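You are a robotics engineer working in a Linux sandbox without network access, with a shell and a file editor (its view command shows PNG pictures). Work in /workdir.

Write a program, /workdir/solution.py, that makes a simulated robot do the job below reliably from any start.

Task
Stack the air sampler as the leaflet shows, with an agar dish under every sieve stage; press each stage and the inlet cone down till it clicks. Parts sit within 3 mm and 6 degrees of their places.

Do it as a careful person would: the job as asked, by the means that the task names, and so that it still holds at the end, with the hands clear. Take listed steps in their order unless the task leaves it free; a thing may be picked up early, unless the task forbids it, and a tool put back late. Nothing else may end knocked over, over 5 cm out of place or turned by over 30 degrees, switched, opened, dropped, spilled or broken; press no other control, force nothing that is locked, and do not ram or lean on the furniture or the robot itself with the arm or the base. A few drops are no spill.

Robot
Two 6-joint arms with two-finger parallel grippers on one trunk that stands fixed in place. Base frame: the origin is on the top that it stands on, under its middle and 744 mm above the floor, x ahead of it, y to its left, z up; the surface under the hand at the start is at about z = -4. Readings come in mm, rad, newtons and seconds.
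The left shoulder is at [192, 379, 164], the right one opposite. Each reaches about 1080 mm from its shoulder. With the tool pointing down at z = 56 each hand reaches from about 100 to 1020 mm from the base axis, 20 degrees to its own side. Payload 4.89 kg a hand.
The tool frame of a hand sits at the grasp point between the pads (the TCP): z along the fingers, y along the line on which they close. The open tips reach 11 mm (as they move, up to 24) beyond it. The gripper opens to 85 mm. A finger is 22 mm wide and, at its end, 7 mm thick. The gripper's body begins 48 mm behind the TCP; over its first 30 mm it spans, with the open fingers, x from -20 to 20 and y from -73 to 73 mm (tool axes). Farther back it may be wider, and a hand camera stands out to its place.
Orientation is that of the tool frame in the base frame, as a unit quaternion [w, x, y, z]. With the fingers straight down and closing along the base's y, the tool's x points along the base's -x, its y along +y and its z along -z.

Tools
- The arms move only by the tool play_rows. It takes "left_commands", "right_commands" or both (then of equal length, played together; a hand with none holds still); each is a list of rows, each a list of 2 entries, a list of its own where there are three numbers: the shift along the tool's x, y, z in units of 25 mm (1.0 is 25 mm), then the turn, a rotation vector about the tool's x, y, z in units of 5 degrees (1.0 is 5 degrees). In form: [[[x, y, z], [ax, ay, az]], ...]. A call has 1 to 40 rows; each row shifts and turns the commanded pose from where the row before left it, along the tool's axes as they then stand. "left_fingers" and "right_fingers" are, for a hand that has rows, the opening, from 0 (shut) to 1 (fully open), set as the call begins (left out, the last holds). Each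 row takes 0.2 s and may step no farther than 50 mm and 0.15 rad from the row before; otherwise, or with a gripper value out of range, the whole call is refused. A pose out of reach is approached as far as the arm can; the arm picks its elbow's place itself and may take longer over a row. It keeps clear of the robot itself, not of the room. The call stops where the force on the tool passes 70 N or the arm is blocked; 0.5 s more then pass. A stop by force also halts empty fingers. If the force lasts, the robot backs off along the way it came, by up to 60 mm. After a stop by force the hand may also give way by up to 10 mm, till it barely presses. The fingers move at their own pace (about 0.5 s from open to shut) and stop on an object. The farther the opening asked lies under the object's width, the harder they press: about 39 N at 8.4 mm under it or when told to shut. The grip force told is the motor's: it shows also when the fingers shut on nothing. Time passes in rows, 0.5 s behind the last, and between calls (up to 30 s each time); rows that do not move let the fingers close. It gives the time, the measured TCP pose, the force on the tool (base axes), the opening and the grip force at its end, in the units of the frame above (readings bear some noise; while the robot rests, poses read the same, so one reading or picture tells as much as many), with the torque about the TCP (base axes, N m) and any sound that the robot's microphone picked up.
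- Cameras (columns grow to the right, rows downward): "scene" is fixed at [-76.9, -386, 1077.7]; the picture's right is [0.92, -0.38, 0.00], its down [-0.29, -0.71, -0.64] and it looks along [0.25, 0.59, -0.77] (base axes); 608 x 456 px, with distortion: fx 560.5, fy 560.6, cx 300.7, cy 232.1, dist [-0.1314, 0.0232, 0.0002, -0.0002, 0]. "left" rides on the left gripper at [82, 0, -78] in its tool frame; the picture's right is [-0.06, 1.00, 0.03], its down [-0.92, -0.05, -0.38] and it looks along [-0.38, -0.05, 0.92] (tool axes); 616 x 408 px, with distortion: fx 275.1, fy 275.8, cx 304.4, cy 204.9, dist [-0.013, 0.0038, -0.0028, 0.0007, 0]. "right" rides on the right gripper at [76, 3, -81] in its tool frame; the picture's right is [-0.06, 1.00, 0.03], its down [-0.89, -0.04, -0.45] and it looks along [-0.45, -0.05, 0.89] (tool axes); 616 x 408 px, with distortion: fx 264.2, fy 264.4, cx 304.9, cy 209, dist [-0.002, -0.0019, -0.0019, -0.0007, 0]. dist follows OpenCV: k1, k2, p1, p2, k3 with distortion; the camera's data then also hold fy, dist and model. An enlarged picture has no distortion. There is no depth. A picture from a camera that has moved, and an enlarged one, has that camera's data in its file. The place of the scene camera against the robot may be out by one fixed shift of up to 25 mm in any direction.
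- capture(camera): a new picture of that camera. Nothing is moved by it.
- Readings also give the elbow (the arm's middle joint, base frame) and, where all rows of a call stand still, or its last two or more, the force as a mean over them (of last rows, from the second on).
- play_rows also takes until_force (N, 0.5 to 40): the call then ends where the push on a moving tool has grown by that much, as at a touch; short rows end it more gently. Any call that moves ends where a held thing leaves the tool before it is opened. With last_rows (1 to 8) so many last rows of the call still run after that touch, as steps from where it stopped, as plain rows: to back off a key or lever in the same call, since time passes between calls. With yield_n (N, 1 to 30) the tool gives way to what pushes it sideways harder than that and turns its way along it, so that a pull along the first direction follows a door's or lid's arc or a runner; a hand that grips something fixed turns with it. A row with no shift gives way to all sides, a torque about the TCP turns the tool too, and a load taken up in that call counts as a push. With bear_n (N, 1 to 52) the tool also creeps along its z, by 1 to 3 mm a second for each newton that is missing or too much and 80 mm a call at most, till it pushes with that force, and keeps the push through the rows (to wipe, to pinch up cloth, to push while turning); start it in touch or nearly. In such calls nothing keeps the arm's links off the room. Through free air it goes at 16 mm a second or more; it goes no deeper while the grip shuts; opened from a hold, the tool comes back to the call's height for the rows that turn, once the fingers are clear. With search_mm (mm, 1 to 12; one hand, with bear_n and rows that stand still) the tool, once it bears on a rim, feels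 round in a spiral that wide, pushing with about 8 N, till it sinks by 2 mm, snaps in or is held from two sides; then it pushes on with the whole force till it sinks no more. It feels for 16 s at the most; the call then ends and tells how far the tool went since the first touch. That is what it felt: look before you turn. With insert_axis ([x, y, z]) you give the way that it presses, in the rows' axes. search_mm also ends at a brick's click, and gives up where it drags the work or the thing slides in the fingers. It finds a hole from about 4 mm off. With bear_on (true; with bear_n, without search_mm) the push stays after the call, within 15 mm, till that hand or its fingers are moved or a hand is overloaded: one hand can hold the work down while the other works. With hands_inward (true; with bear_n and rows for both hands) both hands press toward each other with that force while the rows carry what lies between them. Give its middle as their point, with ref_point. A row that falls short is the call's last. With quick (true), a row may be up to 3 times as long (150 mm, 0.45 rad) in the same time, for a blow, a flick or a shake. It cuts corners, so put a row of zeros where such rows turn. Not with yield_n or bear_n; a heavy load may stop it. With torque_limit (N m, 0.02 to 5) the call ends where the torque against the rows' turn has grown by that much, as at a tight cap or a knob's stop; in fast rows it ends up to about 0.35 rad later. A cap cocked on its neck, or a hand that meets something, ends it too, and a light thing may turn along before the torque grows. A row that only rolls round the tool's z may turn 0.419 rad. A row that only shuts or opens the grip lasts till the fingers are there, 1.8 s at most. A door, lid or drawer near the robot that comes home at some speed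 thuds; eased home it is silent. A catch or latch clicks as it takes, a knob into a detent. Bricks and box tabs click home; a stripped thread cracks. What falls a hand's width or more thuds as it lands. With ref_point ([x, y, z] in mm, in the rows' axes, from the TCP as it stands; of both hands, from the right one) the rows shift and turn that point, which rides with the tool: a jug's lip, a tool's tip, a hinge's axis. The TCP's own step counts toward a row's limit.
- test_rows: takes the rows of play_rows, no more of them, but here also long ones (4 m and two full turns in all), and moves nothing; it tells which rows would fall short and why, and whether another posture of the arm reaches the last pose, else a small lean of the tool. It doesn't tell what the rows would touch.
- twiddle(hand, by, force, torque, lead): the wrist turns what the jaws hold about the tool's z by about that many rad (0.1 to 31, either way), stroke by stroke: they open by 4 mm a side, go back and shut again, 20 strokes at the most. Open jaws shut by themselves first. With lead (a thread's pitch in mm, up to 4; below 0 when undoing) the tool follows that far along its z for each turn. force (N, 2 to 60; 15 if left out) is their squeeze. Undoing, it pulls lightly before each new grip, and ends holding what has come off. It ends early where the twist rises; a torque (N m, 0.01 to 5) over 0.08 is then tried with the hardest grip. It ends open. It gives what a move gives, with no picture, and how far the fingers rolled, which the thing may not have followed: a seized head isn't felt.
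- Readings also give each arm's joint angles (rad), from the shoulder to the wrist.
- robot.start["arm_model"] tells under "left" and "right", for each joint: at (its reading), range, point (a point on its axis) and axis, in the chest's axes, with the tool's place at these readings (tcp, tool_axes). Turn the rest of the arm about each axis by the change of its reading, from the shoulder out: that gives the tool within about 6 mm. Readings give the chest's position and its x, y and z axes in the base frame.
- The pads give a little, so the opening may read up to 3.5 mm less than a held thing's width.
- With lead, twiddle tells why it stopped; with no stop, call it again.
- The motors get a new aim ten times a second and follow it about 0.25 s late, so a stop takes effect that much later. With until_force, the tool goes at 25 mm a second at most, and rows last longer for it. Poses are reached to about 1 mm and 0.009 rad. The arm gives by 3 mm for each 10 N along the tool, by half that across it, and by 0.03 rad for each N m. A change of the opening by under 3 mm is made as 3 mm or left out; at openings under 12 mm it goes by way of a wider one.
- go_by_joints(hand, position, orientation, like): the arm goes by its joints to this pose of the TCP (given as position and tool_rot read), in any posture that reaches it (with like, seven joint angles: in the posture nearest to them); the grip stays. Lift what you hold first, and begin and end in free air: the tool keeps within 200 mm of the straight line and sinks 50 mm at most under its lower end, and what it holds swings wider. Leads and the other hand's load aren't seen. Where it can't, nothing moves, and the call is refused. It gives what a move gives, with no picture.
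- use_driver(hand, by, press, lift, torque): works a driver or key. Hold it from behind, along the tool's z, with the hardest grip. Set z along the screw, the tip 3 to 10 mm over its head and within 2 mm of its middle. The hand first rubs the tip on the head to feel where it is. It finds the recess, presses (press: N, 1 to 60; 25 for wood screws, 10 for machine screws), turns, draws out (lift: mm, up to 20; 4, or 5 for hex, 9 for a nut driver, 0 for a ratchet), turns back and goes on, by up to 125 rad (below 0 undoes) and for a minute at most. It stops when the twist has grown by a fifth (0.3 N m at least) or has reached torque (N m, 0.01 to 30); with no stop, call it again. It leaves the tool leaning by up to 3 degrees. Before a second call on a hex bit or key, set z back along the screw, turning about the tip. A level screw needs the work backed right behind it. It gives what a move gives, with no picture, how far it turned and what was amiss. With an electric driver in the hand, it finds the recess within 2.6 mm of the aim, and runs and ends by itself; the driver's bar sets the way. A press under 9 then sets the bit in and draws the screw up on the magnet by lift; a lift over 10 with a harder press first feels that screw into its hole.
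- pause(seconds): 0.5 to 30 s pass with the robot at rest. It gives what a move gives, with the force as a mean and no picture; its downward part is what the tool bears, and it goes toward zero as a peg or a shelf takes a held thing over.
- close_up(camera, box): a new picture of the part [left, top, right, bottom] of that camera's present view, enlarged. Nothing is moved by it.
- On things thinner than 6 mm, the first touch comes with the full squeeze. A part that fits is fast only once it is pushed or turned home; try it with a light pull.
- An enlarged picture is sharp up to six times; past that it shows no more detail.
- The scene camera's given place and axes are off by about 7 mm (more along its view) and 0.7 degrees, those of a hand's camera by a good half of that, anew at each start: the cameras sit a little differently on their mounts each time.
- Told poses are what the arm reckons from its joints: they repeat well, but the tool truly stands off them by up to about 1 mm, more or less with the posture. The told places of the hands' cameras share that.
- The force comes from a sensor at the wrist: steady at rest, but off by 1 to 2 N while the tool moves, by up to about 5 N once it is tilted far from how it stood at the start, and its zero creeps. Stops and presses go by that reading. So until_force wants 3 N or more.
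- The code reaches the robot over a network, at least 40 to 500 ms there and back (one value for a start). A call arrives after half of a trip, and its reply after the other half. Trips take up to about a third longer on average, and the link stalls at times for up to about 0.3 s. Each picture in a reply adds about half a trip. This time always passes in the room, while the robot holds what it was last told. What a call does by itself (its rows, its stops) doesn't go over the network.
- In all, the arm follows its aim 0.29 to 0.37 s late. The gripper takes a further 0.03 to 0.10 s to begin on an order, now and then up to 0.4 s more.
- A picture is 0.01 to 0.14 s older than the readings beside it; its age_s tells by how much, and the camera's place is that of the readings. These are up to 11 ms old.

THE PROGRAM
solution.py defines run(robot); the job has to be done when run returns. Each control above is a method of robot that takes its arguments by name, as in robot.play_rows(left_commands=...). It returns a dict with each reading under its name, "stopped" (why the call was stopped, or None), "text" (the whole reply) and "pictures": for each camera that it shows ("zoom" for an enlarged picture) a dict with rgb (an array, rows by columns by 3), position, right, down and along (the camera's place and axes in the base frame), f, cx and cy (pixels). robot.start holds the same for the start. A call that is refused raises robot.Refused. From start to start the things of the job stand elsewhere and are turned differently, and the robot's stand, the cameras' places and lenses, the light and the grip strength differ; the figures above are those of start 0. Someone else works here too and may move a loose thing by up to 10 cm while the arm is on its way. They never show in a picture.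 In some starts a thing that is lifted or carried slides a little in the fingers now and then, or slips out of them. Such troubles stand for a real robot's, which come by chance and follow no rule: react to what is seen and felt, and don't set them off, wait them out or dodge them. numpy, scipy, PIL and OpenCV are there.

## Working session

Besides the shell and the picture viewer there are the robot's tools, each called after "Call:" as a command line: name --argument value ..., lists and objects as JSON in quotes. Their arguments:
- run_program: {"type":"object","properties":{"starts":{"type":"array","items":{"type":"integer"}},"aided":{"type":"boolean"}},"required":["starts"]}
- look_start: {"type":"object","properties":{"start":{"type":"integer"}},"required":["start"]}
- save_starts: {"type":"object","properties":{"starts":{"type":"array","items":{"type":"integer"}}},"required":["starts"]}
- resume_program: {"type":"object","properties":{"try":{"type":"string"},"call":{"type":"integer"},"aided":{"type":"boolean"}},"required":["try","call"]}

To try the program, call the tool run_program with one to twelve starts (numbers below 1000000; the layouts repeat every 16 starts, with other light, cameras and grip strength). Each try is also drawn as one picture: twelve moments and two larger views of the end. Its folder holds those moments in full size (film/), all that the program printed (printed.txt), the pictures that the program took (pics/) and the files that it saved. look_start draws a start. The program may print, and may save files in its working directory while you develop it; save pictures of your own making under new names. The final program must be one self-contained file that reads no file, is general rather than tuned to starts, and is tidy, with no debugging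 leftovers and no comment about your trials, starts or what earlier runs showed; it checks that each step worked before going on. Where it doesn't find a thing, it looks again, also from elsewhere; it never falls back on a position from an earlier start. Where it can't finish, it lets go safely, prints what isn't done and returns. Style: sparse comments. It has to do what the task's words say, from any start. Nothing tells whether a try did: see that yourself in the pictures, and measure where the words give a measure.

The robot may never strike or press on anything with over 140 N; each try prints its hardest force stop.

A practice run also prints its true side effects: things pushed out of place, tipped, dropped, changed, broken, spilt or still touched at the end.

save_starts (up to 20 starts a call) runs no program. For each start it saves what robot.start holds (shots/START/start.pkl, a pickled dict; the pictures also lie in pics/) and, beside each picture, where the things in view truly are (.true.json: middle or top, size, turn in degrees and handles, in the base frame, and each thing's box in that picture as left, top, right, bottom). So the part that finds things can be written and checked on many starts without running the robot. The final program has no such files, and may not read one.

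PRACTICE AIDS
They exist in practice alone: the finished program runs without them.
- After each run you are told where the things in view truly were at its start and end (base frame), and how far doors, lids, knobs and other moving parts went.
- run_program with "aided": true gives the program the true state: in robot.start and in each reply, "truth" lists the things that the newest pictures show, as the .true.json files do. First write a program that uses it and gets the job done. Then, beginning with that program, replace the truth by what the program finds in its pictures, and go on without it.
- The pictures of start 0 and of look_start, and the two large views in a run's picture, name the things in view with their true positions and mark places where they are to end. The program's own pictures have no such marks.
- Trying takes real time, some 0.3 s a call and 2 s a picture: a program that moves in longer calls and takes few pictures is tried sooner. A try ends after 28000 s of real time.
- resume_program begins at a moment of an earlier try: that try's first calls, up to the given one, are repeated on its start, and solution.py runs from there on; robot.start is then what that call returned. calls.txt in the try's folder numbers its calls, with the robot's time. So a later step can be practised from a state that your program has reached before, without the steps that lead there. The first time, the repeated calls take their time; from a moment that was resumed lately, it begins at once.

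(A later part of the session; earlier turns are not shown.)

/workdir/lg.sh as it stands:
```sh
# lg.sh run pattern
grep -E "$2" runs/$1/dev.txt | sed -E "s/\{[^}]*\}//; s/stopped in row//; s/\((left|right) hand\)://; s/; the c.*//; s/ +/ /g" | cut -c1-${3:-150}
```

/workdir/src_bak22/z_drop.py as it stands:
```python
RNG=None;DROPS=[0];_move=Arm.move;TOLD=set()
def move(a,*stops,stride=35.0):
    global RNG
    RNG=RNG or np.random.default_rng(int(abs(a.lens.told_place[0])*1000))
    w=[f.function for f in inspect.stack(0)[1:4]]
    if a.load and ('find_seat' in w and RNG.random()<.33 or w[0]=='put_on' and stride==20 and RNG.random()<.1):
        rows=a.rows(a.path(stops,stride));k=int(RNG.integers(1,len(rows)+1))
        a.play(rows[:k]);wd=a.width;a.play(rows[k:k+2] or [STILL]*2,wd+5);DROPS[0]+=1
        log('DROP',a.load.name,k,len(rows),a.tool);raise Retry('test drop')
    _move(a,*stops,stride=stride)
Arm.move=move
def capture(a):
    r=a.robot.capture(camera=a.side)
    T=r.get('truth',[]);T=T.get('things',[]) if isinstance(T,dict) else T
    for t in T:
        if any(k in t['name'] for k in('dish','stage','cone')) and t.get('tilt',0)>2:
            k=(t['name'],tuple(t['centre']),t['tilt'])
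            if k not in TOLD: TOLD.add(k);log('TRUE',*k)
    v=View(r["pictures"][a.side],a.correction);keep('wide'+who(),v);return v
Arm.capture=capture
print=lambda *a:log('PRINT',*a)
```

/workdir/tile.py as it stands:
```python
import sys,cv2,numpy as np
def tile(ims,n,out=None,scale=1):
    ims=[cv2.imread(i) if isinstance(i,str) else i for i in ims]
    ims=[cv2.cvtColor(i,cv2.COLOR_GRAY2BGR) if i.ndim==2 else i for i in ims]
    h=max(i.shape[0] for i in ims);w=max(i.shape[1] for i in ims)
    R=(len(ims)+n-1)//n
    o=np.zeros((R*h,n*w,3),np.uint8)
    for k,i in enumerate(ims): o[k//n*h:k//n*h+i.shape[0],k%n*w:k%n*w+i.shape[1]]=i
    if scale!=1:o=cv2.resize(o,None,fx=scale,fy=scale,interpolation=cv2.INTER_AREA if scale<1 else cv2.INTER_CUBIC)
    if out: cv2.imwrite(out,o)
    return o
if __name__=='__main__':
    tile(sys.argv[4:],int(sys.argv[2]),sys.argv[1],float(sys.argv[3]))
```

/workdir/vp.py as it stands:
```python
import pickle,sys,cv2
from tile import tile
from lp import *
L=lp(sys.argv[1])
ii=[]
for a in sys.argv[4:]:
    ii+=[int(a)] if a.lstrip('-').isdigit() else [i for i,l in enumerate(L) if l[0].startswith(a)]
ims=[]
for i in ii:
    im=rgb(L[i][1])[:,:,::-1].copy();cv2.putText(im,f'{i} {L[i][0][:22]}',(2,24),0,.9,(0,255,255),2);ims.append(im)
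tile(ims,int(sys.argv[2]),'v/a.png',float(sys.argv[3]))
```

```bash
cd /workdir && grep -n -E "PRINT|MEAS|TRACE|BARE" runs/025_start206/dev.txt | sed -n '25,140p' | cut -c1-150; cat lp.py; cat runs/025_start206/printed.txt | tail -30
```

```text
381:TRACE 42 stage [377.27  87.54  73.08] [377.01  87.25  73.08] 0.945 [  1.   261.95]
382:MEAS purple [377.01  87.25  50.23] 
397:TRACE 43 dish [ 270.37 -184.      8.85] [ 267.73 -183.22    8.85] 0.924 [1. 0.]
398:MEAS dish [ 267.73 -183.22    1.38] 
412:TRACE 45 stage [377.01  87.25  73.34] [377.16  87.42  73.34] 0.937 [  1.  261.8]
413:MEAS purple [377.16  87.42  50.49] 
421:TRACE 47 dish [377.16  87.42  76.62] [378.03  87.46  76.62] 0.934 [1. 0.]
422:MEAS dish [378.03  87.46  69.15] 
427:TRACE 48 stage [391.47 321.27  24.28] [392.27 320.99  24.28] 0.925 [  1.  214.9]
428:MEAS blue [392.27 320.99   1.38] 
442:TRACE 50 dish [378.03  87.46  76.62] [378.07  87.54  76.62] 0.934 [1. 0.]
443:MEAS dish [378.07  87.54  69.14] 
452:TRACE 52 stage [377.31  87.73  92.07] [377.6   87.82  92.07] 0.945 [  1.   216.08]
453:MEAS blue [377.6   87.82  69.14] 
468:TRACE 53 dish [ 386.79 -193.83    8.87] [ 383.62 -191.8     8.87] 0.923 [1. 0.]
469:MEAS dish [ 383.62 -191.8     1.38] 
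482:PRINT Trouble: stopped in row 9 (left hand): the held thing left the tool; the commanded pose is now the measured one.
510:TRACE 63 dish [403.72 -70.08   8.87] [404.47 -71.04   8.87] 0.932 [1. 0.]
511:MEAS dish [404.47 -71.04   1.38] UPTURNED
524:BARE [286.89 -77.66  -2.62]
529:TRACE 66 dish [ 383.13 -309.85    8.87] [ 381.15 -307.75    8.87] 0.948 [1. 0.]
531:TRACE 67 dish [ 383.13 -309.85    8.87] [ 381.22 -308.1     8.87] 0.947 [1. 0.]
533:TRACE 68 dish [ 383.13 -309.85    8.87] [ 383.95 -304.97    8.87] 0.95 [1. 0.]
535:TRACE 69 dish [ 383.13 -309.85    8.87] [ 381.36 -305.04    8.87] 0.951 [1. 0.]
537:TRACE 70 dish [ 383.13 -309.85    8.87] [ 380.37 -307.86    8.87] 0.949 [1. 0.]
539:TRACE 71 dish [ 383.13 -309.85    8.87] [ 382.38 -309.95    8.87] 0.949 [1. 0.]
541:TRACE 72 dish [ 383.13 -309.85    8.87] [ 384.44 -309.05    8.87] 0.95 [1. 0.]
545:TRACE 73 dish [404.47 -71.04   8.87] [405.04 -70.88   8.87] 0.952 [1. 0.]
546:MEAS dish [405.04 -70.88   1.38] UPTURNED
566:TRACE 74 dish [286.89 -77.66   4.87] [287.31 -77.15   4.87] 0.959 [1. 0.]
567:MEAS dish [287.31 -77.15  -2.62] UPTURNED
588:PRINT Trouble: a dish lay upside down.
607:TRACE 79 dish [ 311.32 -108.6     8.87] [ 310.49 -112.3     8.87] 0.949 [1. 0.]
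608:MEAS dish [ 310.49 -112.3     1.38] 
618:PRINT Trouble: the dish is not gripped squarely.
692:TRACE 85 dish [ 295.16 -275.03    8.87] [ 293.82 -274.28    8.87] 0.924 [1. 0.]
693:MEAS dish [ 293.82 -274.28    1.38] 
706:TRACE 87 stage [377.6   87.82  92.14] [377.07  87.67  92.14] 0.937 [  1.   216.52]
707:MEAS blue [377.07  87.67  69.22] 
715:TRACE 89 dish [377.07  87.67  95.44] [377.34  87.71  95.44] 0.939 [1. 0.]
716:MEAS dish [377.34  87.71  87.93] 
764:BARE [451.6  226.74  -2.62]
812:TRACE 92 stage [298.13 409.82  24.36] [297.65 410.62  24.36] 0.927 [  1.   133.59]
813:MEAS green [297.65 410.62   1.38] 
831:TRACE 94 stage [451.6  226.74  20.36] [451.95 227.34  20.36] 0.926 [  1.   135.86]
832:MEAS green [451.95 227.34  -2.62] 
845:TRACE 96 dish [377.34  87.71  95.43] [377.09  87.67  95.43] 0.944 [1. 0.]
846:MEAS dish [377.09  87.67  87.93] 
856:TRACE 98 stage [377.12  87.63 110.85] [377.04  87.85 110.85] 0.945 [  1.   133.05]
857:MEAS green [377.04  87.85  87.93] 
918:TRACE 99 dish [ 383.17 -309.53    8.87] [ 382.73 -307.27    8.87] 0.923 [1. 0.]
919:MEAS dish [ 382.73 -307.27    1.38] 
932:TRACE 101 stage [377.04  87.85 110.84] [377.22  87.54 110.84] 0.936 [  1.   133.29]
933:MEAS green [377.22  87.54  87.92] 
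942:TRACE 103 dish [377.22  87.54 114.14] [377.43  87.39 114.14] 0.958 [1. 0.]
943:MEAS dish [377.43  87.39 106.63] 
989:BARE [249.55 177.34  -2.62]
1051:TRACE 106 stage [225.87 383.14  24.36] [220.75 384.06  24.36] 0.924 [ 1.   39.89]
1052:MEAS yellow [220.75 384.06   1.38] 
1061:PRINT Trouble: the stage is not gripped squarely.
1113:BARE [251.12 179.43  -2.62]
1205:TRACE 112 stage [225.02 383.33  24.36] [220.8  384.11  24.36] 0.925 [ 1.   40.09]
1206:MEAS yellow [220.8  384.11   1.38] 
1224:TRACE 114 stage [251.12 179.43  20.36] [251.88 180.24  20.36] 0.927 [ 1.   39.51]
1225:MEAS yellow [251.88 180.24  -2.62] 
1238:TRACE 116 dish [377.43  87.39 114.13] [377.39  87.31 114.13] 0.959 [1. 0.]
1239:MEAS dish [377.39  87.31 106.63] 
1248:TRACE 118 stage [376.97  87.68 129.55] [376.88  87.7  129.55] 0.943 [ 1.   40.18]
1249:MEAS yellow [376.88  87.7  106.63] 
1310:TRACE 119 dish [ 308.14 -107.91    8.87] [ 308.8  -110.36    8.87] 0.933 [1. 0.]
1311:MEAS dish [ 308.8  -110.36    1.38] 
1318:PRINT Trouble: something is in the fingers' way.
1521:BARE [204.95 -84.78  -2.62]
1577:TRACE 125 dish [ 196.93 -285.24    8.87] [ 196.83 -285.34    8.87] 0.94 [1. 0.]
1578:MEAS dish [ 196.83 -285.34    1.38] 
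1604:TRACE 127 dish [204.95 -84.78   4.87] [205.2  -84.35   4.87] 0.927 [1. 0.]
1605:MEAS dish [205.2  -84.35  -2.62] 
1618:TRACE 129 stage [376.88  87.7  129.75] [377.14  87.53 129.75] 0.936 [ 1.   39.58]
1619:MEAS yellow [377.14  87.53 106.82] 
1627:TRACE 131 dish [377.14  87.53 133.02] [377.53  88.24 133.02] 0.959 [1. 0.]
1628:MEAS dish [377.53  88.24 125.53] 
1633:TRACE 132 stage [312.96 344.28  24.31] [313.12 344.37  24.31] 0.923 [ 1.   20.24]
1634:MEAS orange [313.12 344.37   1.38] 
1647:TRACE 134 dish [377.53  88.24 133.02] [377.65  88.06 133.02] 0.959 [1. 0.]
1648:MEAS dish [377.65  88.06 125.53] 
1657:TRACE 136 stage [377.17  87.47 148.46] [377.55  87.3  148.46] 0.944 [ 1.   19.21]
1658:MEAS orange [377.55  87.3  125.53] 
1769:BARE [370.39 -60.05  -2.62]
1774:TRACE 139 dish [ 311.61 -107.56    8.87] [ 308.99 -110.29    8.87] 0.955 [1. 0.]
1775:MEAS dish [ 308.99 -110.29    1.38] 
1785:PRINT Trouble: the dish is not gripped squarely.
1823:PRINT Trouble: no dish is to be seen.
1858:PRINT Trouble: no dish is to be seen.
1899:PRINT Trouble: no dish is to be seen.
1935:PRINT Trouble: no dish is to be seen.
1971:PRINT Trouble: no dish is to be seen.
2000:PRINT Trouble: no dish is to be seen.
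2036:PRINT Trouble: no dish is to be seen.
2072:PRINT Trouble: no dish is to be seen.
2113:PRINT Trouble: no dish is to be seen.
2149:PRINT Trouble: no dish is to be seen.
2190:PRINT Trouble: no dish is to be seen.
2191:PRINT Stopped, as a step keeps failing. Not stacked: dish, red, cone.
import pickle,cv2
def lp(run):
    f=open(f'/workdir/runs/{run}/pics.pkl','rb');L=[]
    try:
        while 1:L.append(pickle.load(f))
    except EOFError:pass
    return L[0] if isinstance(L[0],list) else L
def rgb(d): return d['rgb'] if d['rgb'].ndim==3 else cv2.imdecode(d['rgb'],1)
```

```bash
cd /workdir && sed -n '560,620p;1310,1319p;1772,1786p' runs/025_start206/dev.txt | grep -v NOREACH | cut -c1-190; python3 vp.py 025_start206 4 0.6 63 74 75 79 80 119 139 140 141 142 143 145
```

```text
  482 r fingers<set_down<relocate 2  [287.5  -77.5   23.6    0.26   0.  ] F [0.1 1.1 0.8] w 51.2 0.0  
  483 r move<set_down<relocate 3  [287.2  -77.9   61.4    0.26   0.  ] F [ 0.6  0.9 -0.2] w 51.7 0.0  
  489 r move<try_go<make_room 26  [ 262.   -731.8   379.6    -0.99   -0.  ] F [ 0.8  1.  -0.3] w 51.2 0.1  
APPR left dish [293.06 -88.34  20.05   5.24   1.1 ]
  491 l fingers<take_aim<turn_over 2  [258.3 731.  382.4   1.   -0. ] F [ 0.3  0.2 -0.7] w 51.9 0.0  
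  500 l move<go<take_aim 40  [ 320.2  -133.     57.8    -1.05    0.31] F [ 1.2  0.4 -0.6] w 51.9 0.1  
TRACE 74 dish [286.89 -77.66   4.87] [287.31 -77.15   4.87] 0.959 [1. 0.]
MEAS dish [287.31 -77.15  -2.62] UPTURNED
  502 l move<go<take_aim 7  [293.9  -87.8   58.9   -1.04   1.1 ] F [ 2.1  1.3 -1.1] w 51.9 0.1  
  503 l move<take_aim<turn_over 2  [293.9  -87.9   32.1   -1.04   1.1 ] F [ 1.5  1.7 -1.5] w 51.9 0.0  
  506 l feel<straddle 14 {'until_force': 4} [293.6  -88.    14.8   -1.05   1.1 ] F [1.9 0.7 0. ] w 51.9 0.1 stopped in row 12 (left hand): touch; the commanded pose now lies on the row's lin
  507 l move<straddle 1  [293.8  -87.8   20.4   -1.04   1.1 ] F [ 1.9  1.2 -1.6] w 51.9 0.1  
FLOOR dish -2.56 0.35
  508 l fingers<grip<pick 2  [293.6  -87.7   20.4   -1.05   1.1 ] F [ 1.6  1.2 -1.2] w 36.0 19.8  
  510 l feel<grip<pick 5 {'until_force': 4} [293.9  -87.7   27.6   -1.05   1.1 ] F [ 1.7  1.4 -1.3] w 36.0 20.2  
  511 l move<pick 3  [293.   -86.8   62.8   -1.04   1.1 ] F [ 1.8  1.  -1. ] w 36.0 20.8  
HOLD [-14.89  -0.    21.37]
  515 l move<go<quarter_turn 13  [292.9  -87.4   62.9   -1.04  -0.47] F [-0.1  0.5  0.3] w 36.0 21.2  
  519 l feel<quarter_turn<turn_over 27 {'until_force': 4} [293.1  -87.4   26.7   -1.04  -0.47] F [-0.6  0.1  0.9] w 36.0 20.0 stopped in row 20 (left hand): touch; the commanded pose now lie
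  521 l fingers<quarter_turn<turn_over 2  [293.1  -87.4   26.6   -1.04  -0.47] F [-0.6  0.1  0.5] w 44.0 0.1  
  524 l move<turn_over 13  [ 308.   -113.4    22.5    -1.05    1.1 ] F [1.6 1.  1.5] w 44.0 0.8  
  525 l fingers<grip<turn_over 2  [ 307.9  -113.3    22.3    -1.05    1.1 ] F [1.6 0.9 1.8] w 36.0 20.3  
  527 l feel<grip<turn_over 5 {'until_force': 4} [ 308.   -113.5    28.7    -1.04    1.1 ] F [ 1.9  1.  -1.1] w 36.0 20.1  
  528 l move<turn_over 2  [ 308.   -113.9    47.     -1.05    1.1 ] F [ 1.6  1.4 -1.2] w 36.0 20.5  
  532 l move<go<quarter_turn 13  [ 308.1  -113.1    46.8    -1.05   -0.48] F [-0.5  0.5 -0.2] w 36.0 20.7  
  534 l feel<quarter_turn<turn_over 19 {'until_force': 4} [ 308.7  -113.8    34.1    -1.05   -0.48] F [-0.3  0.   1.3] w 36.0 20.5 stopped in row 9 (left hand): touch; the commanded pose now
  535 l fingers<quarter_turn<turn_over 2  [ 308.7  -113.8    34.1    -1.05   -0.48] F [-0.2 -0.1  1. ] w 44.0 0.1  
  536 l fingers<turn_over 2  [ 308.7  -113.8    34.     -1.05   -0.48] F [-0.1  0.   1.1] w 51.9 0.1  
PRINT Trouble: a dish lay upside down.
  538 l move<back_off<let_go 4  [ 307.6  -114.2    79.8    -1.05   -0.48] F [-0.3  0.3  0.5] w 51.9 0.0  
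  546 l move<try_go<make_room 38  [258.3  729.5  383.9    1.    -0.01] F [ 1.   0.3 -0.2] w 51.9 0.1  
  550 r move<try_go<overlook 16  [ 368.9  -258.2   379.4     0.54    0.15] F [ 0.6  0.4 -0.5] w 51.2 0.0  
  552 r move<try_go<overlook 2  [ 340.9  -210.2   380.7     0.54    0.15] F [-0.1  0.7 -0.6] w 51.2 0.1  
 spot 75 dish [(383, -309, 0.97), (196, -284, 0.97), (294, -274, 0.97), (313, -110, 0.64)]
 spot 75 dish []
 spot 75 dish []
  555 r move<try_go<overlook 5  [367.5  -78.9  379.9    0.88   0.15] F [ 0.   1.  -0.5] w 51.2 0.1  
  557 r move<try_go<overlook 2  [324.3  -44.6  379.4    0.88   0.15] F [ 0.6  1.1 -0.1] w 51.2 0.2  
 spot 77 dish [(381, -309, 0.96), (293, -274, 0.96), (311, -108, 0.86)]
 spot 77 dish [(376, -291, 0.9), (297, -259, 0.91)]
 spot 77 dish []
SEARCH [('dish', 294, -274, 0.97, 0), ('dish', 383, -309, 0.97, 0), ('dish', 196, -284, 0.97, 0), ('dish', 311, -108, 0.86, 0)]
  564 r move<try_go<make_room 26  [ 261.1  -731.6   381.2    -0.99   -0.  ] F [ 0.8  1.6 -0.3] w 51.2 0.0  
APPR left dish [ 311.32 -108.6    29.23    5.5     0.  ]
  566 l fingers<take_aim 2  [258.5  729.4  383.8    1.    -0.01] F [ 0.8  0.7 -0.3] w 51.9 0.0  
  575 l move<go<take_aim 40  [ 386.1  -133.6    74.1    -0.74    0.15] F [ 1.1  0.8 -0.5] w 51.9 0.0  
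  576 l move<go<take_aim 1  [ 361.5  -155.7    67.5    -0.78    0.15] F [ 0.7  0.4 -0.3] w 51.9 0.1  
TRACE 79 dish [ 311.32 -108.6     8.87] [ 310.49 -112.3     8.87] 0.949 [1. 0.]
MEAS dish [ 310.49 -112.3     1.38] 
APPR left dish [ 310.49 -112.3    29.23    0.      0.  ]
  578 l move<go<take_aim 7  [ 310.1 -112.6   67.6    0.    -0. ] F [ 0.5  0.4 -0.2] w 51.9 0.1  
  580 l move<take_aim 2  [ 311.   -111.9    41.3     0.      0.01] F [0.4 0.4 0. ] w 51.9 0.1  
  583 l feel<straddle 14 {'until_force': 4} [ 310.9  -111.9    20.3    -0.01    0.  ] F [0.2 1.2 0.5] w 51.9 0.1 stopped in row 14 (left hand): touch; the commanded pose now lies on the row'
  584 l move<straddle 1  [ 309.9 -112.4   27.     0.    -0. ] F [ 0.5  0.2 -1.3] w 51.9 0.1  
FLOOR dish -0.31 -2.23
  586 l fingers<grip<pick 2  [ 310.1 -112.4   27.4    0.    -0. ] F [ 0.1  0.4 -0.2] w 32.1 0.2  
  588 l fingers<grip<pick 2  [ 310.  -112.4   27.4    0.    -0. ] F [ 0.3  0.7 -0.7] w 51.9 0.0  
!! pick the dish is not gripped squarely
PRINT Trouble: the dish is not gripped squarely.
  589 l move<back_off<let_go 4  [ 309.9 -111.9   72.5    0.    -0. ] F [ 0.   0.4 -0.6] w 51.9 0.1  
  598 l move<try_go<make_room 38  [260.2 729.7 384.9   1.   -0. ] F [ 0.9  0.3 -0.2] w 51.9 0.2  
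TRACE 119 dish [ 308.14 -107.91    8.87] [ 308.8  -110.36    8.87] 0.933 [1. 0.]
MEAS dish [ 308.8  -110.36    1.38] 
APPR left dish [ 308.8  -110.36   29.23    5.24    0.  ]
  954 l move<go<take_aim 2  [ 308.3  -110.     67.5    -1.05   -0.  ] F [0.3 0.5 0. ] w 51.7 0.1  
  955 l move<take_aim 2  [ 309.   -111.2    41.7    -1.05    0.  ] F [0.3 1.1 0.4] w 51.7 0.1  
  958 l feel<straddle 14 {'until_force': 4} [ 309.   -111.     29.5    -1.05    0.  ] F [0.5 0.6 0.2] w 51.7 0.1 stopped in row 9 (left hand): touch; the commanded pose now lies on the row's
!! straddle something is in the fingers' way
!! pick something is in the fingers' way
PRINT Trouble: something is in the fingers' way.
  959 l move<back_off<let_go 4  [ 308.7  -110.2    74.1    -1.05    0.  ] F [ 0.1  0.5 -0.1] w 51.7 0.1  
  1164 r fingers<take_aim<relocate 2  [350.4   57.5  380.1    0.97   0.15] F [-0.5  0.8 -1.1] w 51.7 0.0  
  1167 r move<go<take_aim 10  [369.7  -85.5   67.3    0.26   0.11] F [-0.7  1.5 -0.6] w 51.7 0.0  
TRACE 139 dish [ 311.61 -107.56    8.87] [ 308.99 -110.29    8.87] 0.955 [1. 0.]
MEAS dish [ 308.99 -110.29    1.38] 
APPR right dish [ 308.99 -110.29   29.23    0.26    0.  ]
  1169 r move<go<take_aim 2  [ 309.1  -110.7    67.7     0.26    0.  ] F [ 0.   1.6 -0.8] w 51.7 0.1  
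  1170 r move<take_aim<relocate 2  [ 308.9  -110.9    41.5     0.26    0.  ] F [-0.7  1.5 -0.8] w 51.7 0.1  
  1173 r feel<straddle 14 {'until_force': 4} [ 309.4  -110.     20.7     0.26   -0.  ] F [-0.7  1.6  0.2] w 51.7 0.1 stopped in row 13 (right hand): touch; the commanded pose now lies on the
  1174 r move<straddle 1  [ 308.7  -110.6    27.4     0.26   -0.  ] F [-0.5  1.5 -1.3] w 51.7 0.0  
FLOOR dish 0.08 -1.83
  1175 r fingers<grip<pick 2  [ 308.7  -110.6    27.3     0.26   -0.  ] F [-0.5  1.3 -0.8] w 31.6 0.0  
  1177 r fingers<grip<pick 2  [ 308.7  -110.6    27.3     0.26   -0.  ] F [-0.9  1.5 -1. ] w 51.7 0.1  
!! pick the dish is not gripped squarely
PRINT Trouble: the dish is not gripped squarely.
  1178 r move<back_off<let_go 4  [ 308.1  -110.1    72.7     0.26   -0.01] F [-0.5  1.  -1.2] w 51.7 0.0  
```

View /workdir/v/a.png

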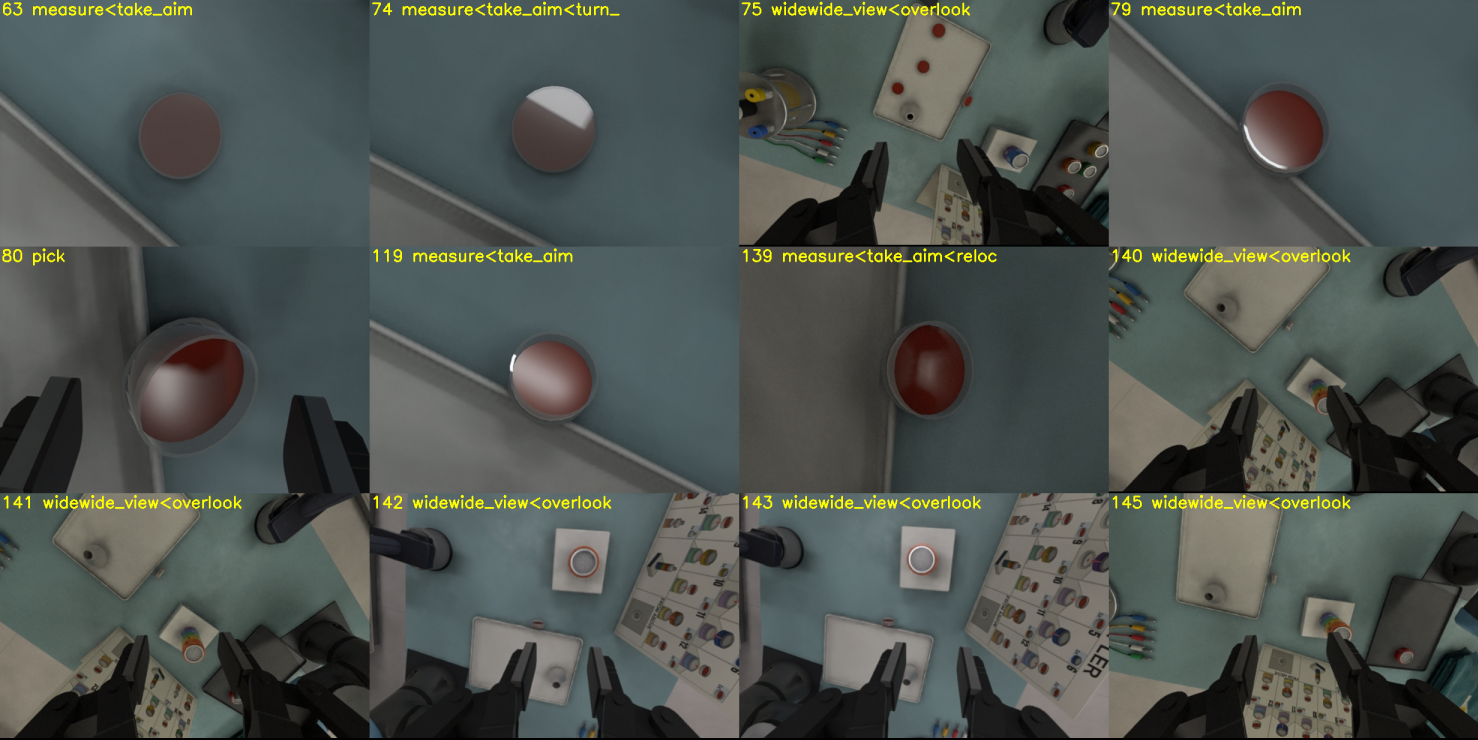

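```bash
cd /workdir && grep -E "^  [0-9]+ .*left the tool" runs/025_*/dev.txt runs/01[678]_*/dev.txt | sed -E "s/runs\///; s/\/dev.txt//; s/\{[^}]*\}//; s/stopped in row//; s/\((left|right) hand\).*measured one//; s/ +/ /g; s/F \[[^]]*\]//" | cut -c1-170; cat src/z_drop.py src/z_flip.py; ls runs | tr '\n' ' '
```

```text
025_start200: 187 l move<settle<feel_rim 1 [330.4 387.4 99.3 0.51 0. ]  w 38.4 0.1 1 
025_start200: 279 l move<settle<feel_rim 1 [331. 387.7 117.6 0.52 -0. ]  w 37.6 0.1 1 
025_start200: 303 l move<pick 3 [174.6 67.3 71.2 -0.79 0. ]  w 33.2 0.0 3 
025_start200: 397 l move<settle<feel_rim 1 [330.2 388.6 136.4 0.52 0. ]  w 38.0 0.1 1 
025_start200: 590 l move<settle<feel_rim 1 [330.5 388.6 175.1 0.52 -0. ]  w 37.2 0.0 1 
025_start200: 686 l move<settle<feel_rim 1 [329.8 386.9 194.6 0.53 -0. ]  w 34.4 0.7 1 
025_start201: 150 r move<settle<feel_rim 1 [354.3 -18.4 95.5 0.79 -0. ]  w 39.5 0.0 1 
025_start201: 232 r move<settle<feel_rim 1 [353.6 -18.9 115.6 0.79 0.01]  w 39.1 0.3 1 
025_start201: 885 r move<settle<feel_rim 1 [354.1 -18.3 195.3 0.79 -0.01]  w 36.9 0.0 1 
025_start201: 940 r move<settle<feel_rim 1 [353.9 -18.8 246.4 0.79 0. ]  w 15.6 0.0 1 
025_start202: 268 l move<settle<feel_rim 1 [373.4 388.7 122.4 0.25 0. ]  w 37.9 0.1 1 
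025_start202: 367 l move<settle<feel_rim 1 [373. 389.8 141.6 0.26 0.01]  w 38.4 0.4 1 
025_start202: 429 l move<carry<find_seat 9 [412.8 625.4 70.2 0.86 0.03]  w 48.0 0.0 6 
025_start202: 717 l move<carry<find_seat 10 [441. 248. 73.7 -0.04 0.05]  w 33.6 0.1 10 
025_start202: 798 l move<pick 3 [401.6 747.5 70.4 1.05 -0. ]  w 47.3 0.1 3 
025_start203: 260 l move<settle<feel_rim 1 [335.2 435.6 101.6 0.53 -0. ]  w 38.8 0.2 1 
025_start203: 337 l move<carry<find_seat 8 [379. 583.3 65.5 0.69 0.07]  w 49.2 0.1 8 
025_start203: 604 l move<settle<feel_rim 1 [334.7 435.4 142. 0.52 -0. ]  w 34.8 0.0 1 
025_start203: 702 l move<settle<feel_rim 1 [332.7 434.8 161.4 0.52 -0. ]  w 39.2 0.6 1 
025_start203: 879 l move<settle<feel_rim 1 [333.6 435.4 181.8 0.53 0. ]  w 35.6 0.5 1 
025_start203: 909 l move<carry<find_seat 6 [272.5 206.5 70.5 -0.3 0.03]  w 34.8 0.0 3 
025_start203: 1026 l move<settle<feel_rim 1 [335.3 434.9 202.2 0.52 -0. ]  w 35.6 0.2 1 
025_start203: 1059 l move<carry<find_seat 7 [449. 294.5 66.1 -0.05 0.05]  w 50.0 0.2 7 
025_start203: 1093 l move<pick 3 [447.4 282.8 62.7 0.01 -0. ]  w 50.0 0.0 3 
025_start204: 178 r move<settle<feel_rim 1 [ 512.2 -496.4 92.2 -0.53 0. ]  w 35.3 0.6 1 
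025_start204: 264 r move<settle<feel_rim 1 [ 511.3 -496.6 110.8 -0.53 -0. ]  w 35.5 0.1 1 
025_start204: 322 r move<pick 3 [ 786.8 -713.5 63.7 -0.53 0. ]  w 43.9 0.0 3 
025_start204: 379 r move<settle<feel_rim 1 [ 511.5 -496.7 129.4 -0.53 -0. ]  w 35.5 0.6 1 
025_start204: 466 r move<settle<feel_rim 1 [ 511.5 -496.6 147.6 -0.52 -0. ]  w 36.5 0.0 1 
025_start204: 611 r move<settle<feel_rim 1 [ 511.5 -497.2 166.5 -0.53 0. ]  w 36.0 0.2 1 
025_start204: 764 r move<settle<feel_rim 1 [ 511.6 -496.2 184.8 -0.52 0. ]  w 35.5 0.2 1 
025_start205: 299 l move<settle<feel_rim 1 [363.7 426.6 111.4 0.53 -0. ]  w 32.8 0.1 1 
025_start205: 475 l move<settle<feel_rim 1 [362. 426.2 148.6 0.53 0. ]  w 36.4 0.1 1 
025_start206: 156 l move<pick 3 [242.6 315.7 68.1 -0.52 0.3 ]  w 43.3 0.1 3 
025_start206: 261 l move<settle<feel_rim 1 [376.2 87.7 96.4 -0.52 0.01]  w 36.4 0.2 1 
025_start206: 341 l move<settle<feel_rim 1 [377.9 87.8 115.1 -0.52 0. ]  w 36.4 0.6 1 
025_start206: 366 l move<carry<find_seat 10 [421.6 -81.4 69.7 0.79 0.07]  w 30.8 0.0 9 
025_start206: 752 l move<settle<feel_rim 1 [377. 87.6 134. -0.52 -0. ]  w 33.6 0.1 1 
025_start206: 937 l move<settle<feel_rim 1 [377.7 87.1 153.1 -0.53 -0. ]  w 33.6 0.1 1 
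025_start206: 1132 l move<settle<feel_rim 1 [378.3 87. 171.9 -0.52 -0. ]  w 33.2 0.0 1 
025_start207: 320 r move<settle<feel_rim 1 [ 352.8 -128.9 121.6 0.52 0. ]  w 38.7 1.0 1 
025_start207: 400 r move<settle<feel_rim 1 [ 352.5 -128.6 141.2 0.52 -0. ]  w 38.7 0.0 1 
025_start207: 519 r move<settle<feel_rim 1 [ 353.5 -128.8 161.4 0.53 -0.01]  w 37.1 0.7 1 
025_start207: 639 r move<settle<feel_rim 1 [ 353.4 -128.2 181.2 0.52 0. ]  w 36.5 0.2 1 
025_start207: 759 r move<settle<feel_rim 1 [ 351.9 -129.5 200.7 0.52 0. ]  w 38.7 0.4 1 
025_start211: 383 l move<settle<feel_rim 1 [306.4 490.7 139.9 0.79 0. ]  w 39.3 0.1 1 
025_start211: 481 l move<settle<feel_rim 1 [306.7 490.5 159.9 0.79 -0. ]  w 40.3 2.6 1 
025_start211: 659 l move<settle<feel_rim 1 [305.3 489.8 200.5 0.79 -0. ]  w 39.5 0.1 1 
025_start213: 195 l move<settle<feel_rim 1 [355.4 443. 104.7 0.52 0. ]  w 41.0 0.0 1 
025_start213: 294 l move<settle<feel_rim 1 [355.5 443. 124.9 0.52 -0.01]  w 40.2 0.1 1 
025_start213: 574 l move<settle<feel_rim 1 [355.5 442.9 186.1 0.52 -0. ]  w 40.6 0.9 1 
025_start213: 674 l move<settle<feel_rim 1 [355.8 442.7 206.2 0.53 0.01]  w 40.6 0.1 1 
025_start214: 232 l move<settle<feel_rim 1 [307.4 408.3 96.9 0.52 -0. ]  w 36.0 0.0 1 
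025_start214: 342 l move<settle<feel_rim 1 [306.8 408.1 115.5 0.53 -0. ]  w 36.0 0.0 1 
025_start214: 465 l move<settle<feel_rim 1 [306.2 408.4 134. 0.52 0. ]  w 36.0 0.2 1 
025_start214: 574 l move<settle<feel_rim 1 [307.1 408.8 152.5 0.52 0. ]  w 32.5 1.5 1 
025_start214: 655 l move<carry<find_seat 9 [286.9 657.9 69. 1.3 0.05]  w 44.8 0.1 6 
025_start214: 693 l move<pick 3 [251.2 690.2 68.9 1.31 -0. ]  w 45.1 0.0 3 
025_start214: 764 l move<settle<feel_rim 1 [307.7 408. 171.1 0.52 -0.01]  w 31.8 0.9 1 
025_start214: 1038 l move<settle<feel_rim 1 [307.9 407.7 189.7 0.52 -0. ]  w 31.8 0.0 1 
025_start215: 180 l move<settle<feel_rim 1 [412.1 416.3 95.2 0.26 -0. ]  w 34.7 0.0 1 
025_start215: 268 l move<settle<feel_rim 1 [410.3 415.3 114.1 0.25 0. ]  w 34.4 2.4 1 
025_start215: 269 l move<settle<feel_rim 1 [410.1 415.1 121.2 0.26 -0. ]  w 36.7 0.0 1 
025_start215: 301 l move<settle<feel_rim 1 [412. 416. 114. 0.26 0. ]  w 34.0 0.1 1 
025_start215: 560 l move<settle<feel_rim 1 [410.5 416.2 171.1 0.26 0.01]  w 36.7 0.1 1 
016_start0: 217 l move<settle<feel_rim 1 [325. 448.8 97.8 0.79 0. ]  w 37.4 0.0 1 (left hand): the held thing left the tool; the commanded pose is now the 
016_start0: 287 l move<settle<feel_rim 1 [324.9 449.3 116.9 0.52 0. ]  w 37.8 0.1 1 (left hand): the held thing left the tool; the commanded pose is now the 
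016_start0: 360 l move<settle<feel_rim 1 [323.7 448.3 137.3 0.52 0.01]  w 37.8 0.1 1 (left hand): the held thing left the tool; the commanded pose is now the 
016_start0: 509 l move<settle<feel_rim 1 [324.5 449. 174.5 0.53 -0. ]  w 37.4 0.1 1 (left hand): the held thing left the tool; the commanded pose is now the 
016_start0: 559 l move<pick 3 [195.8 754.9 59.6 1.57 0. ]  w 45.6 0.2 3 (left hand): the held thing left the tool; the commanded pose is now the 
016_start0: 609 l move<settle<feel_rim 1 [324.5 450.1 194. 0.53 0. ]  w 33.9 0.6 1 (left hand): the held thing left the tool; the commanded pose is now the 
016_start12: 221 r move<settle<feel_rim 1 [ 511.8 -497.3 110.5 -0.52 -0. ]  w 33.2 0.0 1 (right hand): the held thing left the tool; the commanded pose is now the 
016_start12: 313 r move<go<find_seat 16 [ 510.1 -372.9 133.3 -0.26 0.13]  w 31.2 0.0 11 (right hand): the held thing left the tool; the commanded pose is now th thud
016_start12: 391 r move<settle<feel_rim 1 [ 509.9 -496.8 147.4 -0.53 0.01]  w 36.0 0.1 1 (right hand): the held thing left the tool; the commanded pose is now the 
016_start12: 514 r move<settle<feel_rim 1 [ 512. -496.3 165.7 -0.53 0.01]  w 36.0 0.0 1 (right hand): the held thing left the tool; the commanded pose is now the 
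016_start14: 291 l move<go<find_seat 10 [359.8 -84. 94.8 -0.81 0.05]  w 31.6 0.1 5 (left hand): the held thing left the tool; the commanded pose is now the 
016_start15: 247 r move<settle<feel_rim 1 [ 352.1 -129.3 101.5 0.52 -0. ]  w 39.2 0.0 1 (right hand): the held thing left the tool; the commanded pose is now the 
016_start15: 319 r move<settle<feel_rim 1 [ 351.8 -128.9 121. 0.52 0.01]  w 39.6 0.5 1 (right hand): the held thing left the tool; the commanded pose is now the 
016_start15: 395 r move<settle<feel_rim 1 [ 351. -128.7 141.2 0.52 -0. ]  w 38.8 0.1 1 (right hand): the held thing left the tool; the commanded pose is now the 
016_start15: 511 r move<settle<feel_rim 1 [ 351.9 -129.2 161.2 0.52 0. ]  w 39.2 0.1 1 (right hand): the held thing left the tool; the commanded pose is now the 
016_start15: 672 r move<settle<feel_rim 1 [ 351.1 -127.8 180.5 0.52 -0. ]  w 39.2 0.6 1 (right hand): the held thing left the tool; the commanded pose is now the 
016_start15: 764 r move<go<find_seat 9 [437.2 -0.1 156.1 0.77 0.06]  w 47.2 0.1 5 (right hand): the held thing left the tool; the commanded pose is now the 
016_start15: 835 r move<settle<feel_rim 1 [ 351. -129.3 200.4 0.52 0. ]  w 39.6 0.8 1 (right hand): the held thing left the tool; the commanded pose is now the 
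016_start6: 266 l move<settle<feel_rim 1 [307.7 408.2 115.5 0.53 -0. ]  w 37.2 0.0 1 (left hand): the held thing left the tool; the commanded pose is now the 
016_start6: 344 l move<settle<feel_rim 1 [306.2 407.9 134.1 0.52 0.01]  w 36.0 0.2 1 (left hand): the held thing left the tool; the commanded pose is now the 
016_start6: 646 l feel<lower<put_on 9 [307.5 407.6 147. 0.52 -0. ]  w 29.7 0.0 1 (left hand): the held thing left the tool; the commanded pose is now the 
016_start9: 146 r move<settle<feel_rim 1 [355.3 -18.7 95.6 0.79 -0. ]  w 39.2 0.1 1 (right hand): the held thing left the tool; the commanded pose is now the 
016_start9: 228 r move<settle<feel_rim 1 [355.1 -17.9 115.5 0.78 -0. ]  w 39.2 0.0 1 (right hand): the held thing left the tool; the commanded pose is now the 
016_start9: 366 r move<settle<feel_rim 1 [355.7 -18.4 135.2 0.79 0. ]  w 39.9 0.6 1 (right hand): the held thing left the tool; the commanded pose is now the 
016_start9: 569 r move<settle<feel_rim 1 [355.1 -17.9 155.2 0.79 -0. ]  w 40.2 0.7 1 (right hand): the held thing left the tool; the commanded pose is now the 
016_start9: 792 r move<settle<feel_rim 1 [354.5 -18.8 175.1 0.79 0. ]  w 39.9 0.1 1 (right hand): the held thing left the tool; the commanded pose is now the 
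016_start9: 914 r move<settle<feel_rim 1 [353.9 -17.7 195.3 0.78 0.01]  w 39.2 0.0 1 (right hand): the held thing left the tool; the commanded pose is now the 
017_start1: 189 l move<settle<feel_rim 1 [382.2 417.2 105.5 0.52 0. ]  w 40.0 0.2 1 
017_start1: 274 l move<settle<feel_rim 1 [381.7 417.1 125.8 0.53 0. ]  w 40.0 0.0 1 
017_start1: 355 l move<settle<feel_rim 1 [383.2 417.6 145.4 0.51 0. ]  w 40.0 0.0 1 
017_start1: 439 l move<settle<feel_rim 1 [382.8 417.2 165.7 0.53 0. ]  w 40.0 0.1 1 
017_start10: 233 l move<settle<feel_rim 1 [373.4 388.9 122.2 0.27 -0. ]  w 36.8 0.1 1 
017_start11: 182 l move<settle<feel_rim 1 [333.9 434.8 101.1 0.52 0. ]  w 39.2 0.1 1 
017_start11: 259 l move<settle<feel_rim 1 [333.6 434. 121.4 0.52 0. ]  w 39.2 0.0 1 
017_start11: 351 l move<settle<feel_rim 1 [333.3 434.4 141.4 0.53 0. ]  w 39.2 0.0 1 
017_start11: 428 l move<settle<feel_rim 1 [333.9 433.8 161.8 0.53 0. ]  w 36.1 0.3 1 
017_start11: 611 l move<settle<feel_rim 1 [333.4 434.6 201.3 0.52 -0. ]  w 39.2 0.1 1 
017_start13: 197 l move<settle<feel_rim 1 [361.9 426.4 93.5 0.52 0.01]  w 37.2 0.0 1 
017_start13: 288 l move<settle<feel_rim 1 [362.2 426.5 111.2 0.52 -0.01]  w 36.8 0.1 1 
017_start13: 384 l move<settle<feel_rim 1 [362.2 427.5 129.8 0.53 -0. ]  w 36.8 0.3 1 
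017_start13: 565 l move<settle<feel_rim 1 [362.7 426.1 167.3 0.52 0.01]  w 36.3 0.0 1 
017_start13: 659 l move<settle<feel_rim 1 [362.8 426.7 185.9 0.53 0. ]  w 36.8 0.0 1 
017_start3: 220 l move<settle<feel_rim 1 [307.1 488.5 99.4 0.79 0. ]  w 39.1 0.2 1 
017_start3: 387 l move<settle<feel_rim 1 [308.2 488.9 139.7 0.78 0. ]  w 38.8 0.1 1 
017_start3: 476 l move<settle<feel_rim 1 [307.6 488.1 160.2 0.78 -0. ]  w 39.1 0.2 1 
017_start3: 558 l move<settle<feel_rim 1 [309.2 488.6 180.2 0.79 -0. ]  w 38.8 0.0 1 
017_start3: 644 l move<settle<feel_rim 1 [307.4 489. 200.4 0.79 0. ]  w 38.8 0.1 1 
017_start3: 700 l move<settle<feel_rim 1 [308.7 488.5 253. 0.79 -0. ]  w 15.5 0.1 1 
017_start4: 281 l move<settle<feel_rim 1 [333.5 446.1 118.8 0.53 0. ]  w 36.8 0.1 1 
017_start4: 362 l move<settle<feel_rim 1 [333.4 444.6 138. 0.53 0.01]  w 36.8 0.9 1 
017_start5: 163 l move<settle<feel_rim 1 [355.6 443.5 104.5 0.53 -0. ]  w 40.4 0.2 1 
017_start5: 241 l move<settle<feel_rim 1 [356.6 443.8 125.7 0.53 0. ]  w 36.0 1.4 1 
017_start5: 398 l move<settle<feel_rim 1 [355.9 442.9 166.3 0.53 0. ]  w 36.0 1.1 1 
017_start5: 821 l move<settle<feel_rim 1 [355.8 443.6 186.3 0.52 -0. ]  w 35.6 0.0 1 
017_start5: 903 l move<settle<feel_rim 1 [355.4 443.6 206.7 0.53 0.01]  w 40.4 0.0 1 
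017_start8: 221 l move<settle<feel_rim 1 [328.8 388.2 98.2 0.53 -0. ]  w 37.3 0.1 1 
017_start8: 298 l move<settle<feel_rim 1 [330.2 387.9 117.6 0.52 -0. ]  w 32.8 0.0 1 
017_start8: 372 l move<settle<feel_rim 1 [330.2 387.1 136.6 0.52 0. ]  w 37.3 0.1 1 
017_start8: 445 l move<settle<feel_rim 1 [329.3 387.1 155.6 0.52 -0. ]  w 37.3 0.2 1 
017_start8: 526 l move<settle<feel_rim 1 [329.8 387.9 174.9 0.52 -0. ]  w 36.7 0.1 1 
017_start8: 608 l move<settle<feel_rim 1 [329.1 388.3 194.5 0.53 -0. ]  w 36.4 0.4 1 
018_start101: 299 l move<settle<feel_rim 1 [356.1 443. 124.5 0.52 -0. ]  w 40.3 0.0 1 
018_start101: 362 l move<go<find_seat 10 [225.5 697.3 63.6 1.54 0.01]  w 51.1 0.0 1 
018_start101: 394 l move<go<find_seat 10 [398. 533.2 164. 0.68 0.05]  w 50.9 0.1 9 
018_start101: 452 l move<settle<feel_rim 1 [355.6 443. 145. 0.52 -0. ]  w 37.2 0.3 1 
018_start101: 539 l move<settle<feel_rim 1 [356. 442.7 165.3 0.52 0. ]  w 40.8 0.1 1 
018_start102: 224 l move<settle<feel_rim 1 [307.7 408.2 97.1 0.52 0. ]  w 35.7 0.0 1 
018_start102: 323 l move<settle<feel_rim 1 [307. 408.8 115.9 0.53 0. ]  w 32.7 0.0 1 
018_start102: 372 l move<go<find_seat 9 [372.6 329. 117.8 0.3 0.08]  w 30.9 0.0 6 
018_start102: 500 l move<settle<feel_rim 1 [308.2 408.1 134.5 0.52 -0. ]  w 32.4 0.6 1 
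018_start102: 595 l move<settle<feel_rim 1 [307.6 407.9 152.6 0.52 -0. ]  w 35.7 0.5 1 
018_start102: 876 l move<pick 3 [148.1 625.7 71.1 1.83 0.3 ]  w 42.0 0.1 3 
018_start105: 256 r move<settle<feel_rim 1 [354.7 -18.3 115.4 0.79 0.01]  w 39.2 0.5 1 
018_start105: 431 r move<settle<feel_rim 1 [353.8 -18.6 135.2 0.79 -0. ]  w 39.5 0.0 1 
018_start105: 645 r move<settle<feel_rim 1 [353.2 -18.9 155.5 0.79 -0. ]  w 40.0 0.0 1 
018_start105: 916 r move<settle<feel_rim 1 [354.1 -18.5 175.4 0.78 0. ]  w 39.2 0.6 1 
018_start105: 1047 r move<settle<feel_rim 1 [354.6 -17.9 194.8 0.79 0.01]  w 39.2 0.1 1 
018_start106: 185 l move<settle<feel_rim 1 [372.3 388.6 104.4 0.26 0.01]  w 37.6 0.0 1 
018_start106: 264 l move<settle<feel_rim 1 [372.1 388.9 123.6 0.27 0. ]  w 38.0 0.1 1 
018_start106: 443 l move<settle<feel_rim 1 [373.6 389.9 162.3 0.26 -0. ]  w 28.7 0.9 1 snap
018_start106: 613 l move<settle<feel_rim 1 [372.6 388.3 200.8 0.26 0.01]  w 38.0 0.1 1 
018_start108: 474 r move<settle<feel_rim 1 [ 510.7 -496.9 166.3 -0.52 0.01]  w 36.0 0.0 1 
018_start108: 578 r move<settle<feel_rim 1 [ 511.4 -496.6 184.9 -0.52 0. ]  w 36.5 0.5 1 
018_start110: 313 l move<settle<feel_rim 1 [376.6 87.2 115.1 -0.53 0.01]  w 35.5 0.4 1 
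018_start111: 242 r move<settle<feel_rim 1 [ 352.7 -128.9 102. 0.52 0. ]  w 38.3 0.1 1 
018_start111: 313 r move<settle<feel_rim 1 [ 353.4 -129.2 121.4 0.52 0. ]  w 39.3 0.0 1 
018_start111: 388 r move<settle<feel_rim 1 [ 352.9 -129.2 141.7 0.52 -0. ]  w 39.3 0.1 1 
018_start111: 499 r move<settle<feel_rim 1 [ 353.5 -129. 161.3 0.52 -0. ]  w 39.3 0.1 1 
018_start111: 610 r move<settle<feel_rim 1 [ 352.7 -128.6 181.1 0.53 -0. ]  w 38.3 0.0 1 
018_start111: 696 r move<pick 3 [439.6 108.8 61. 1.05 -0. ]  w 49.2 0.1 3 
018_start111: 770 r move<settle<feel_rim 1 [ 353.3 -129.2 200.7 0.52 -0. ]  w 39.3 1.0 1 
018_start114: 204 l move<settle<feel_rim 1 [395.6 333.2 97.9 0.25 0. ]  w 36.0 0.0 1 
018_start114: 296 l move<settle<feel_rim 1 [396.5 334. 116.2 0.27 0. ]  w 36.5 0.0 1 
018_start114: 392 l move<settle<feel_rim 1 [396.8 333.4 134.8 0.26 -0. ]  w 35.5 0.1 1 
018_start114: 488 l move<settle<feel_rim 1 [396.6 333.2 153.3 0.27 -0. ]  w 36.5 1.0 1 
018_start114: 594 l move<settle<feel_rim 1 [397.3 334. 172.4 0.26 -0. ]  w 32.0 0.4 1 
018_start114: 692 l move<settle<feel_rim 1 [397.4 333.6 190.5 0.26 -0.01]  w 36.8 0.1 1 
018_start14: 256 l move<go<find_seat 27 [252. 166.9 125.8 1.98 0. ]  w 45.6 0.1 6 
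018_start14: 325 l move<settle<feel_rim 1 [375.2 87.5 95.5 -0.53 0.01]  w 35.2 0.2 1 
018_start14: 415 l move<settle<feel_rim 1 [375. 88.4 114.4 -0.53 0. ]  w 36.4 0.1 1 
018_start14: 563 l move<pick 3 [245.3 175.1 55.4 1.83 0.01]  w 45.6 0.0 3 
018_start14: 993 l move<settle<feel_rim 1 [375.8 86.8 171. -0.52 -0. ]  w 33.1 3.6 1 
018_start14: 1209 l move<settle<feel_rim 1 [377.2 87. 189.3 -0.52 0. ]  w 34.5 0.0 1 
018_start14: 1269 l move<settle<feel_rim 1 [376.4 86.2 238.1 -0.53 0.01]  w 14.4 0.1 1 
018_start6: 185 l move<settle<feel_rim 1 [307.3 408.4 97.2 0.52 0. ]  w 36.0 0.1 1 
018_start6: 274 l move<settle<feel_rim 1 [308.7 408.2 115.8 0.53 -0. ]  w 33.3 1.3 1 
018_start6: 390 l move<settle<feel_rim 1 [306.7 407.6 134.1 0.53 0. ]  w 36.0 0.0 1 
018_start6: 469 l move<settle<feel_rim 1 [306.1 407.6 152.8 0.51 0.01]  w 36.0 0.1 1 
018_start6: 563 l move<settle<feel_rim 1 [307.3 407.5 171.1 0.52 -0. ]  w 36.0 0.0 1 
018_start6: 731 l move<settle<feel_rim 1 [306.5 407. 189.5 0.52 0. ]  w 36.0 1.0 1 
RNG=None;DROPS=[0];_move=Arm.move
def move(a,*stops,stride=35.0):
    global RNG
    RNG=RNG or np.random.default_rng(int(abs(a.lens.told_place[0])*1000))
    w=[f.function for f in inspect.stack(0)[1:4]]
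    if a.load and ('find_seat' in w and RNG.random()<.2 or w[0]=='put_on' and stride==20 and RNG.random()<.06):
        rows=a.rows(a.path(stops,stride));k=int(RNG.integers(1,len(rows)+1))
        a.play(rows[:k]);wd=a.width;a.play(rows[k:k+2] or [STILL]*2,wd+5);DROPS[0]+=1
        log('DROP',a.load.name,k,len(rows),a.tool);raise Retry('test drop')
    _move(a,*stops,stride=stride)
Arm.move=move

def flip(r,j):
    a=j.builder
    for name in('dish','purple'):
        p=min((p for p in j.loose if p.name==name),key=lambda p:abs(a.distance(p.foot)-400))
        try: j.make_room(a);j.turn_over(p);log('FLIPPED',name)
        except Retry as e: log('FLIPFAIL',e)
        j.unsure=True
        for arm in j.arms:j.let_go(arm)
hook(Job,'prepare',flip)
002_start14 003_start10 003_start5 005_start7 006_start7 007_start7 008_start7 009_start7 010_start12 010_start15 010_start2 010_start3 010_start6 010_start9 011_start15 012_start0 012_start12 012_start7 012_start9 013_start7 014_start2 014_start7 015_start12 015_start15 015_start2 015_start7 016_start0 016_start12 016_start14 016_start15 016_start6 016_start9 017_start1 017_start10 017_start11 017_start13 017_start3 017_start4 017_start5 017_start8 018_start101 018_start102 018_start105 018_start106 018_start108 018_start110 018_start111 018_start114 018_start14 018_start6 019_start1 019_start12 019_start13 019_start18 019_start3 019_start4 019_start7 019_start8 020_start0 021_start102 022_start0 022_start1 022_start102 022_start12 022_start15 022_start3 022_start5 022_start8 023_start12 024_start1 024_start102 024_start14 024_start15 024_start8 025_start200 025_start201 025_start202 025_start203 025_start204 025_start205 025_start206 025_start207 025_start211 025_start213 025_start214 025_start215 
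```

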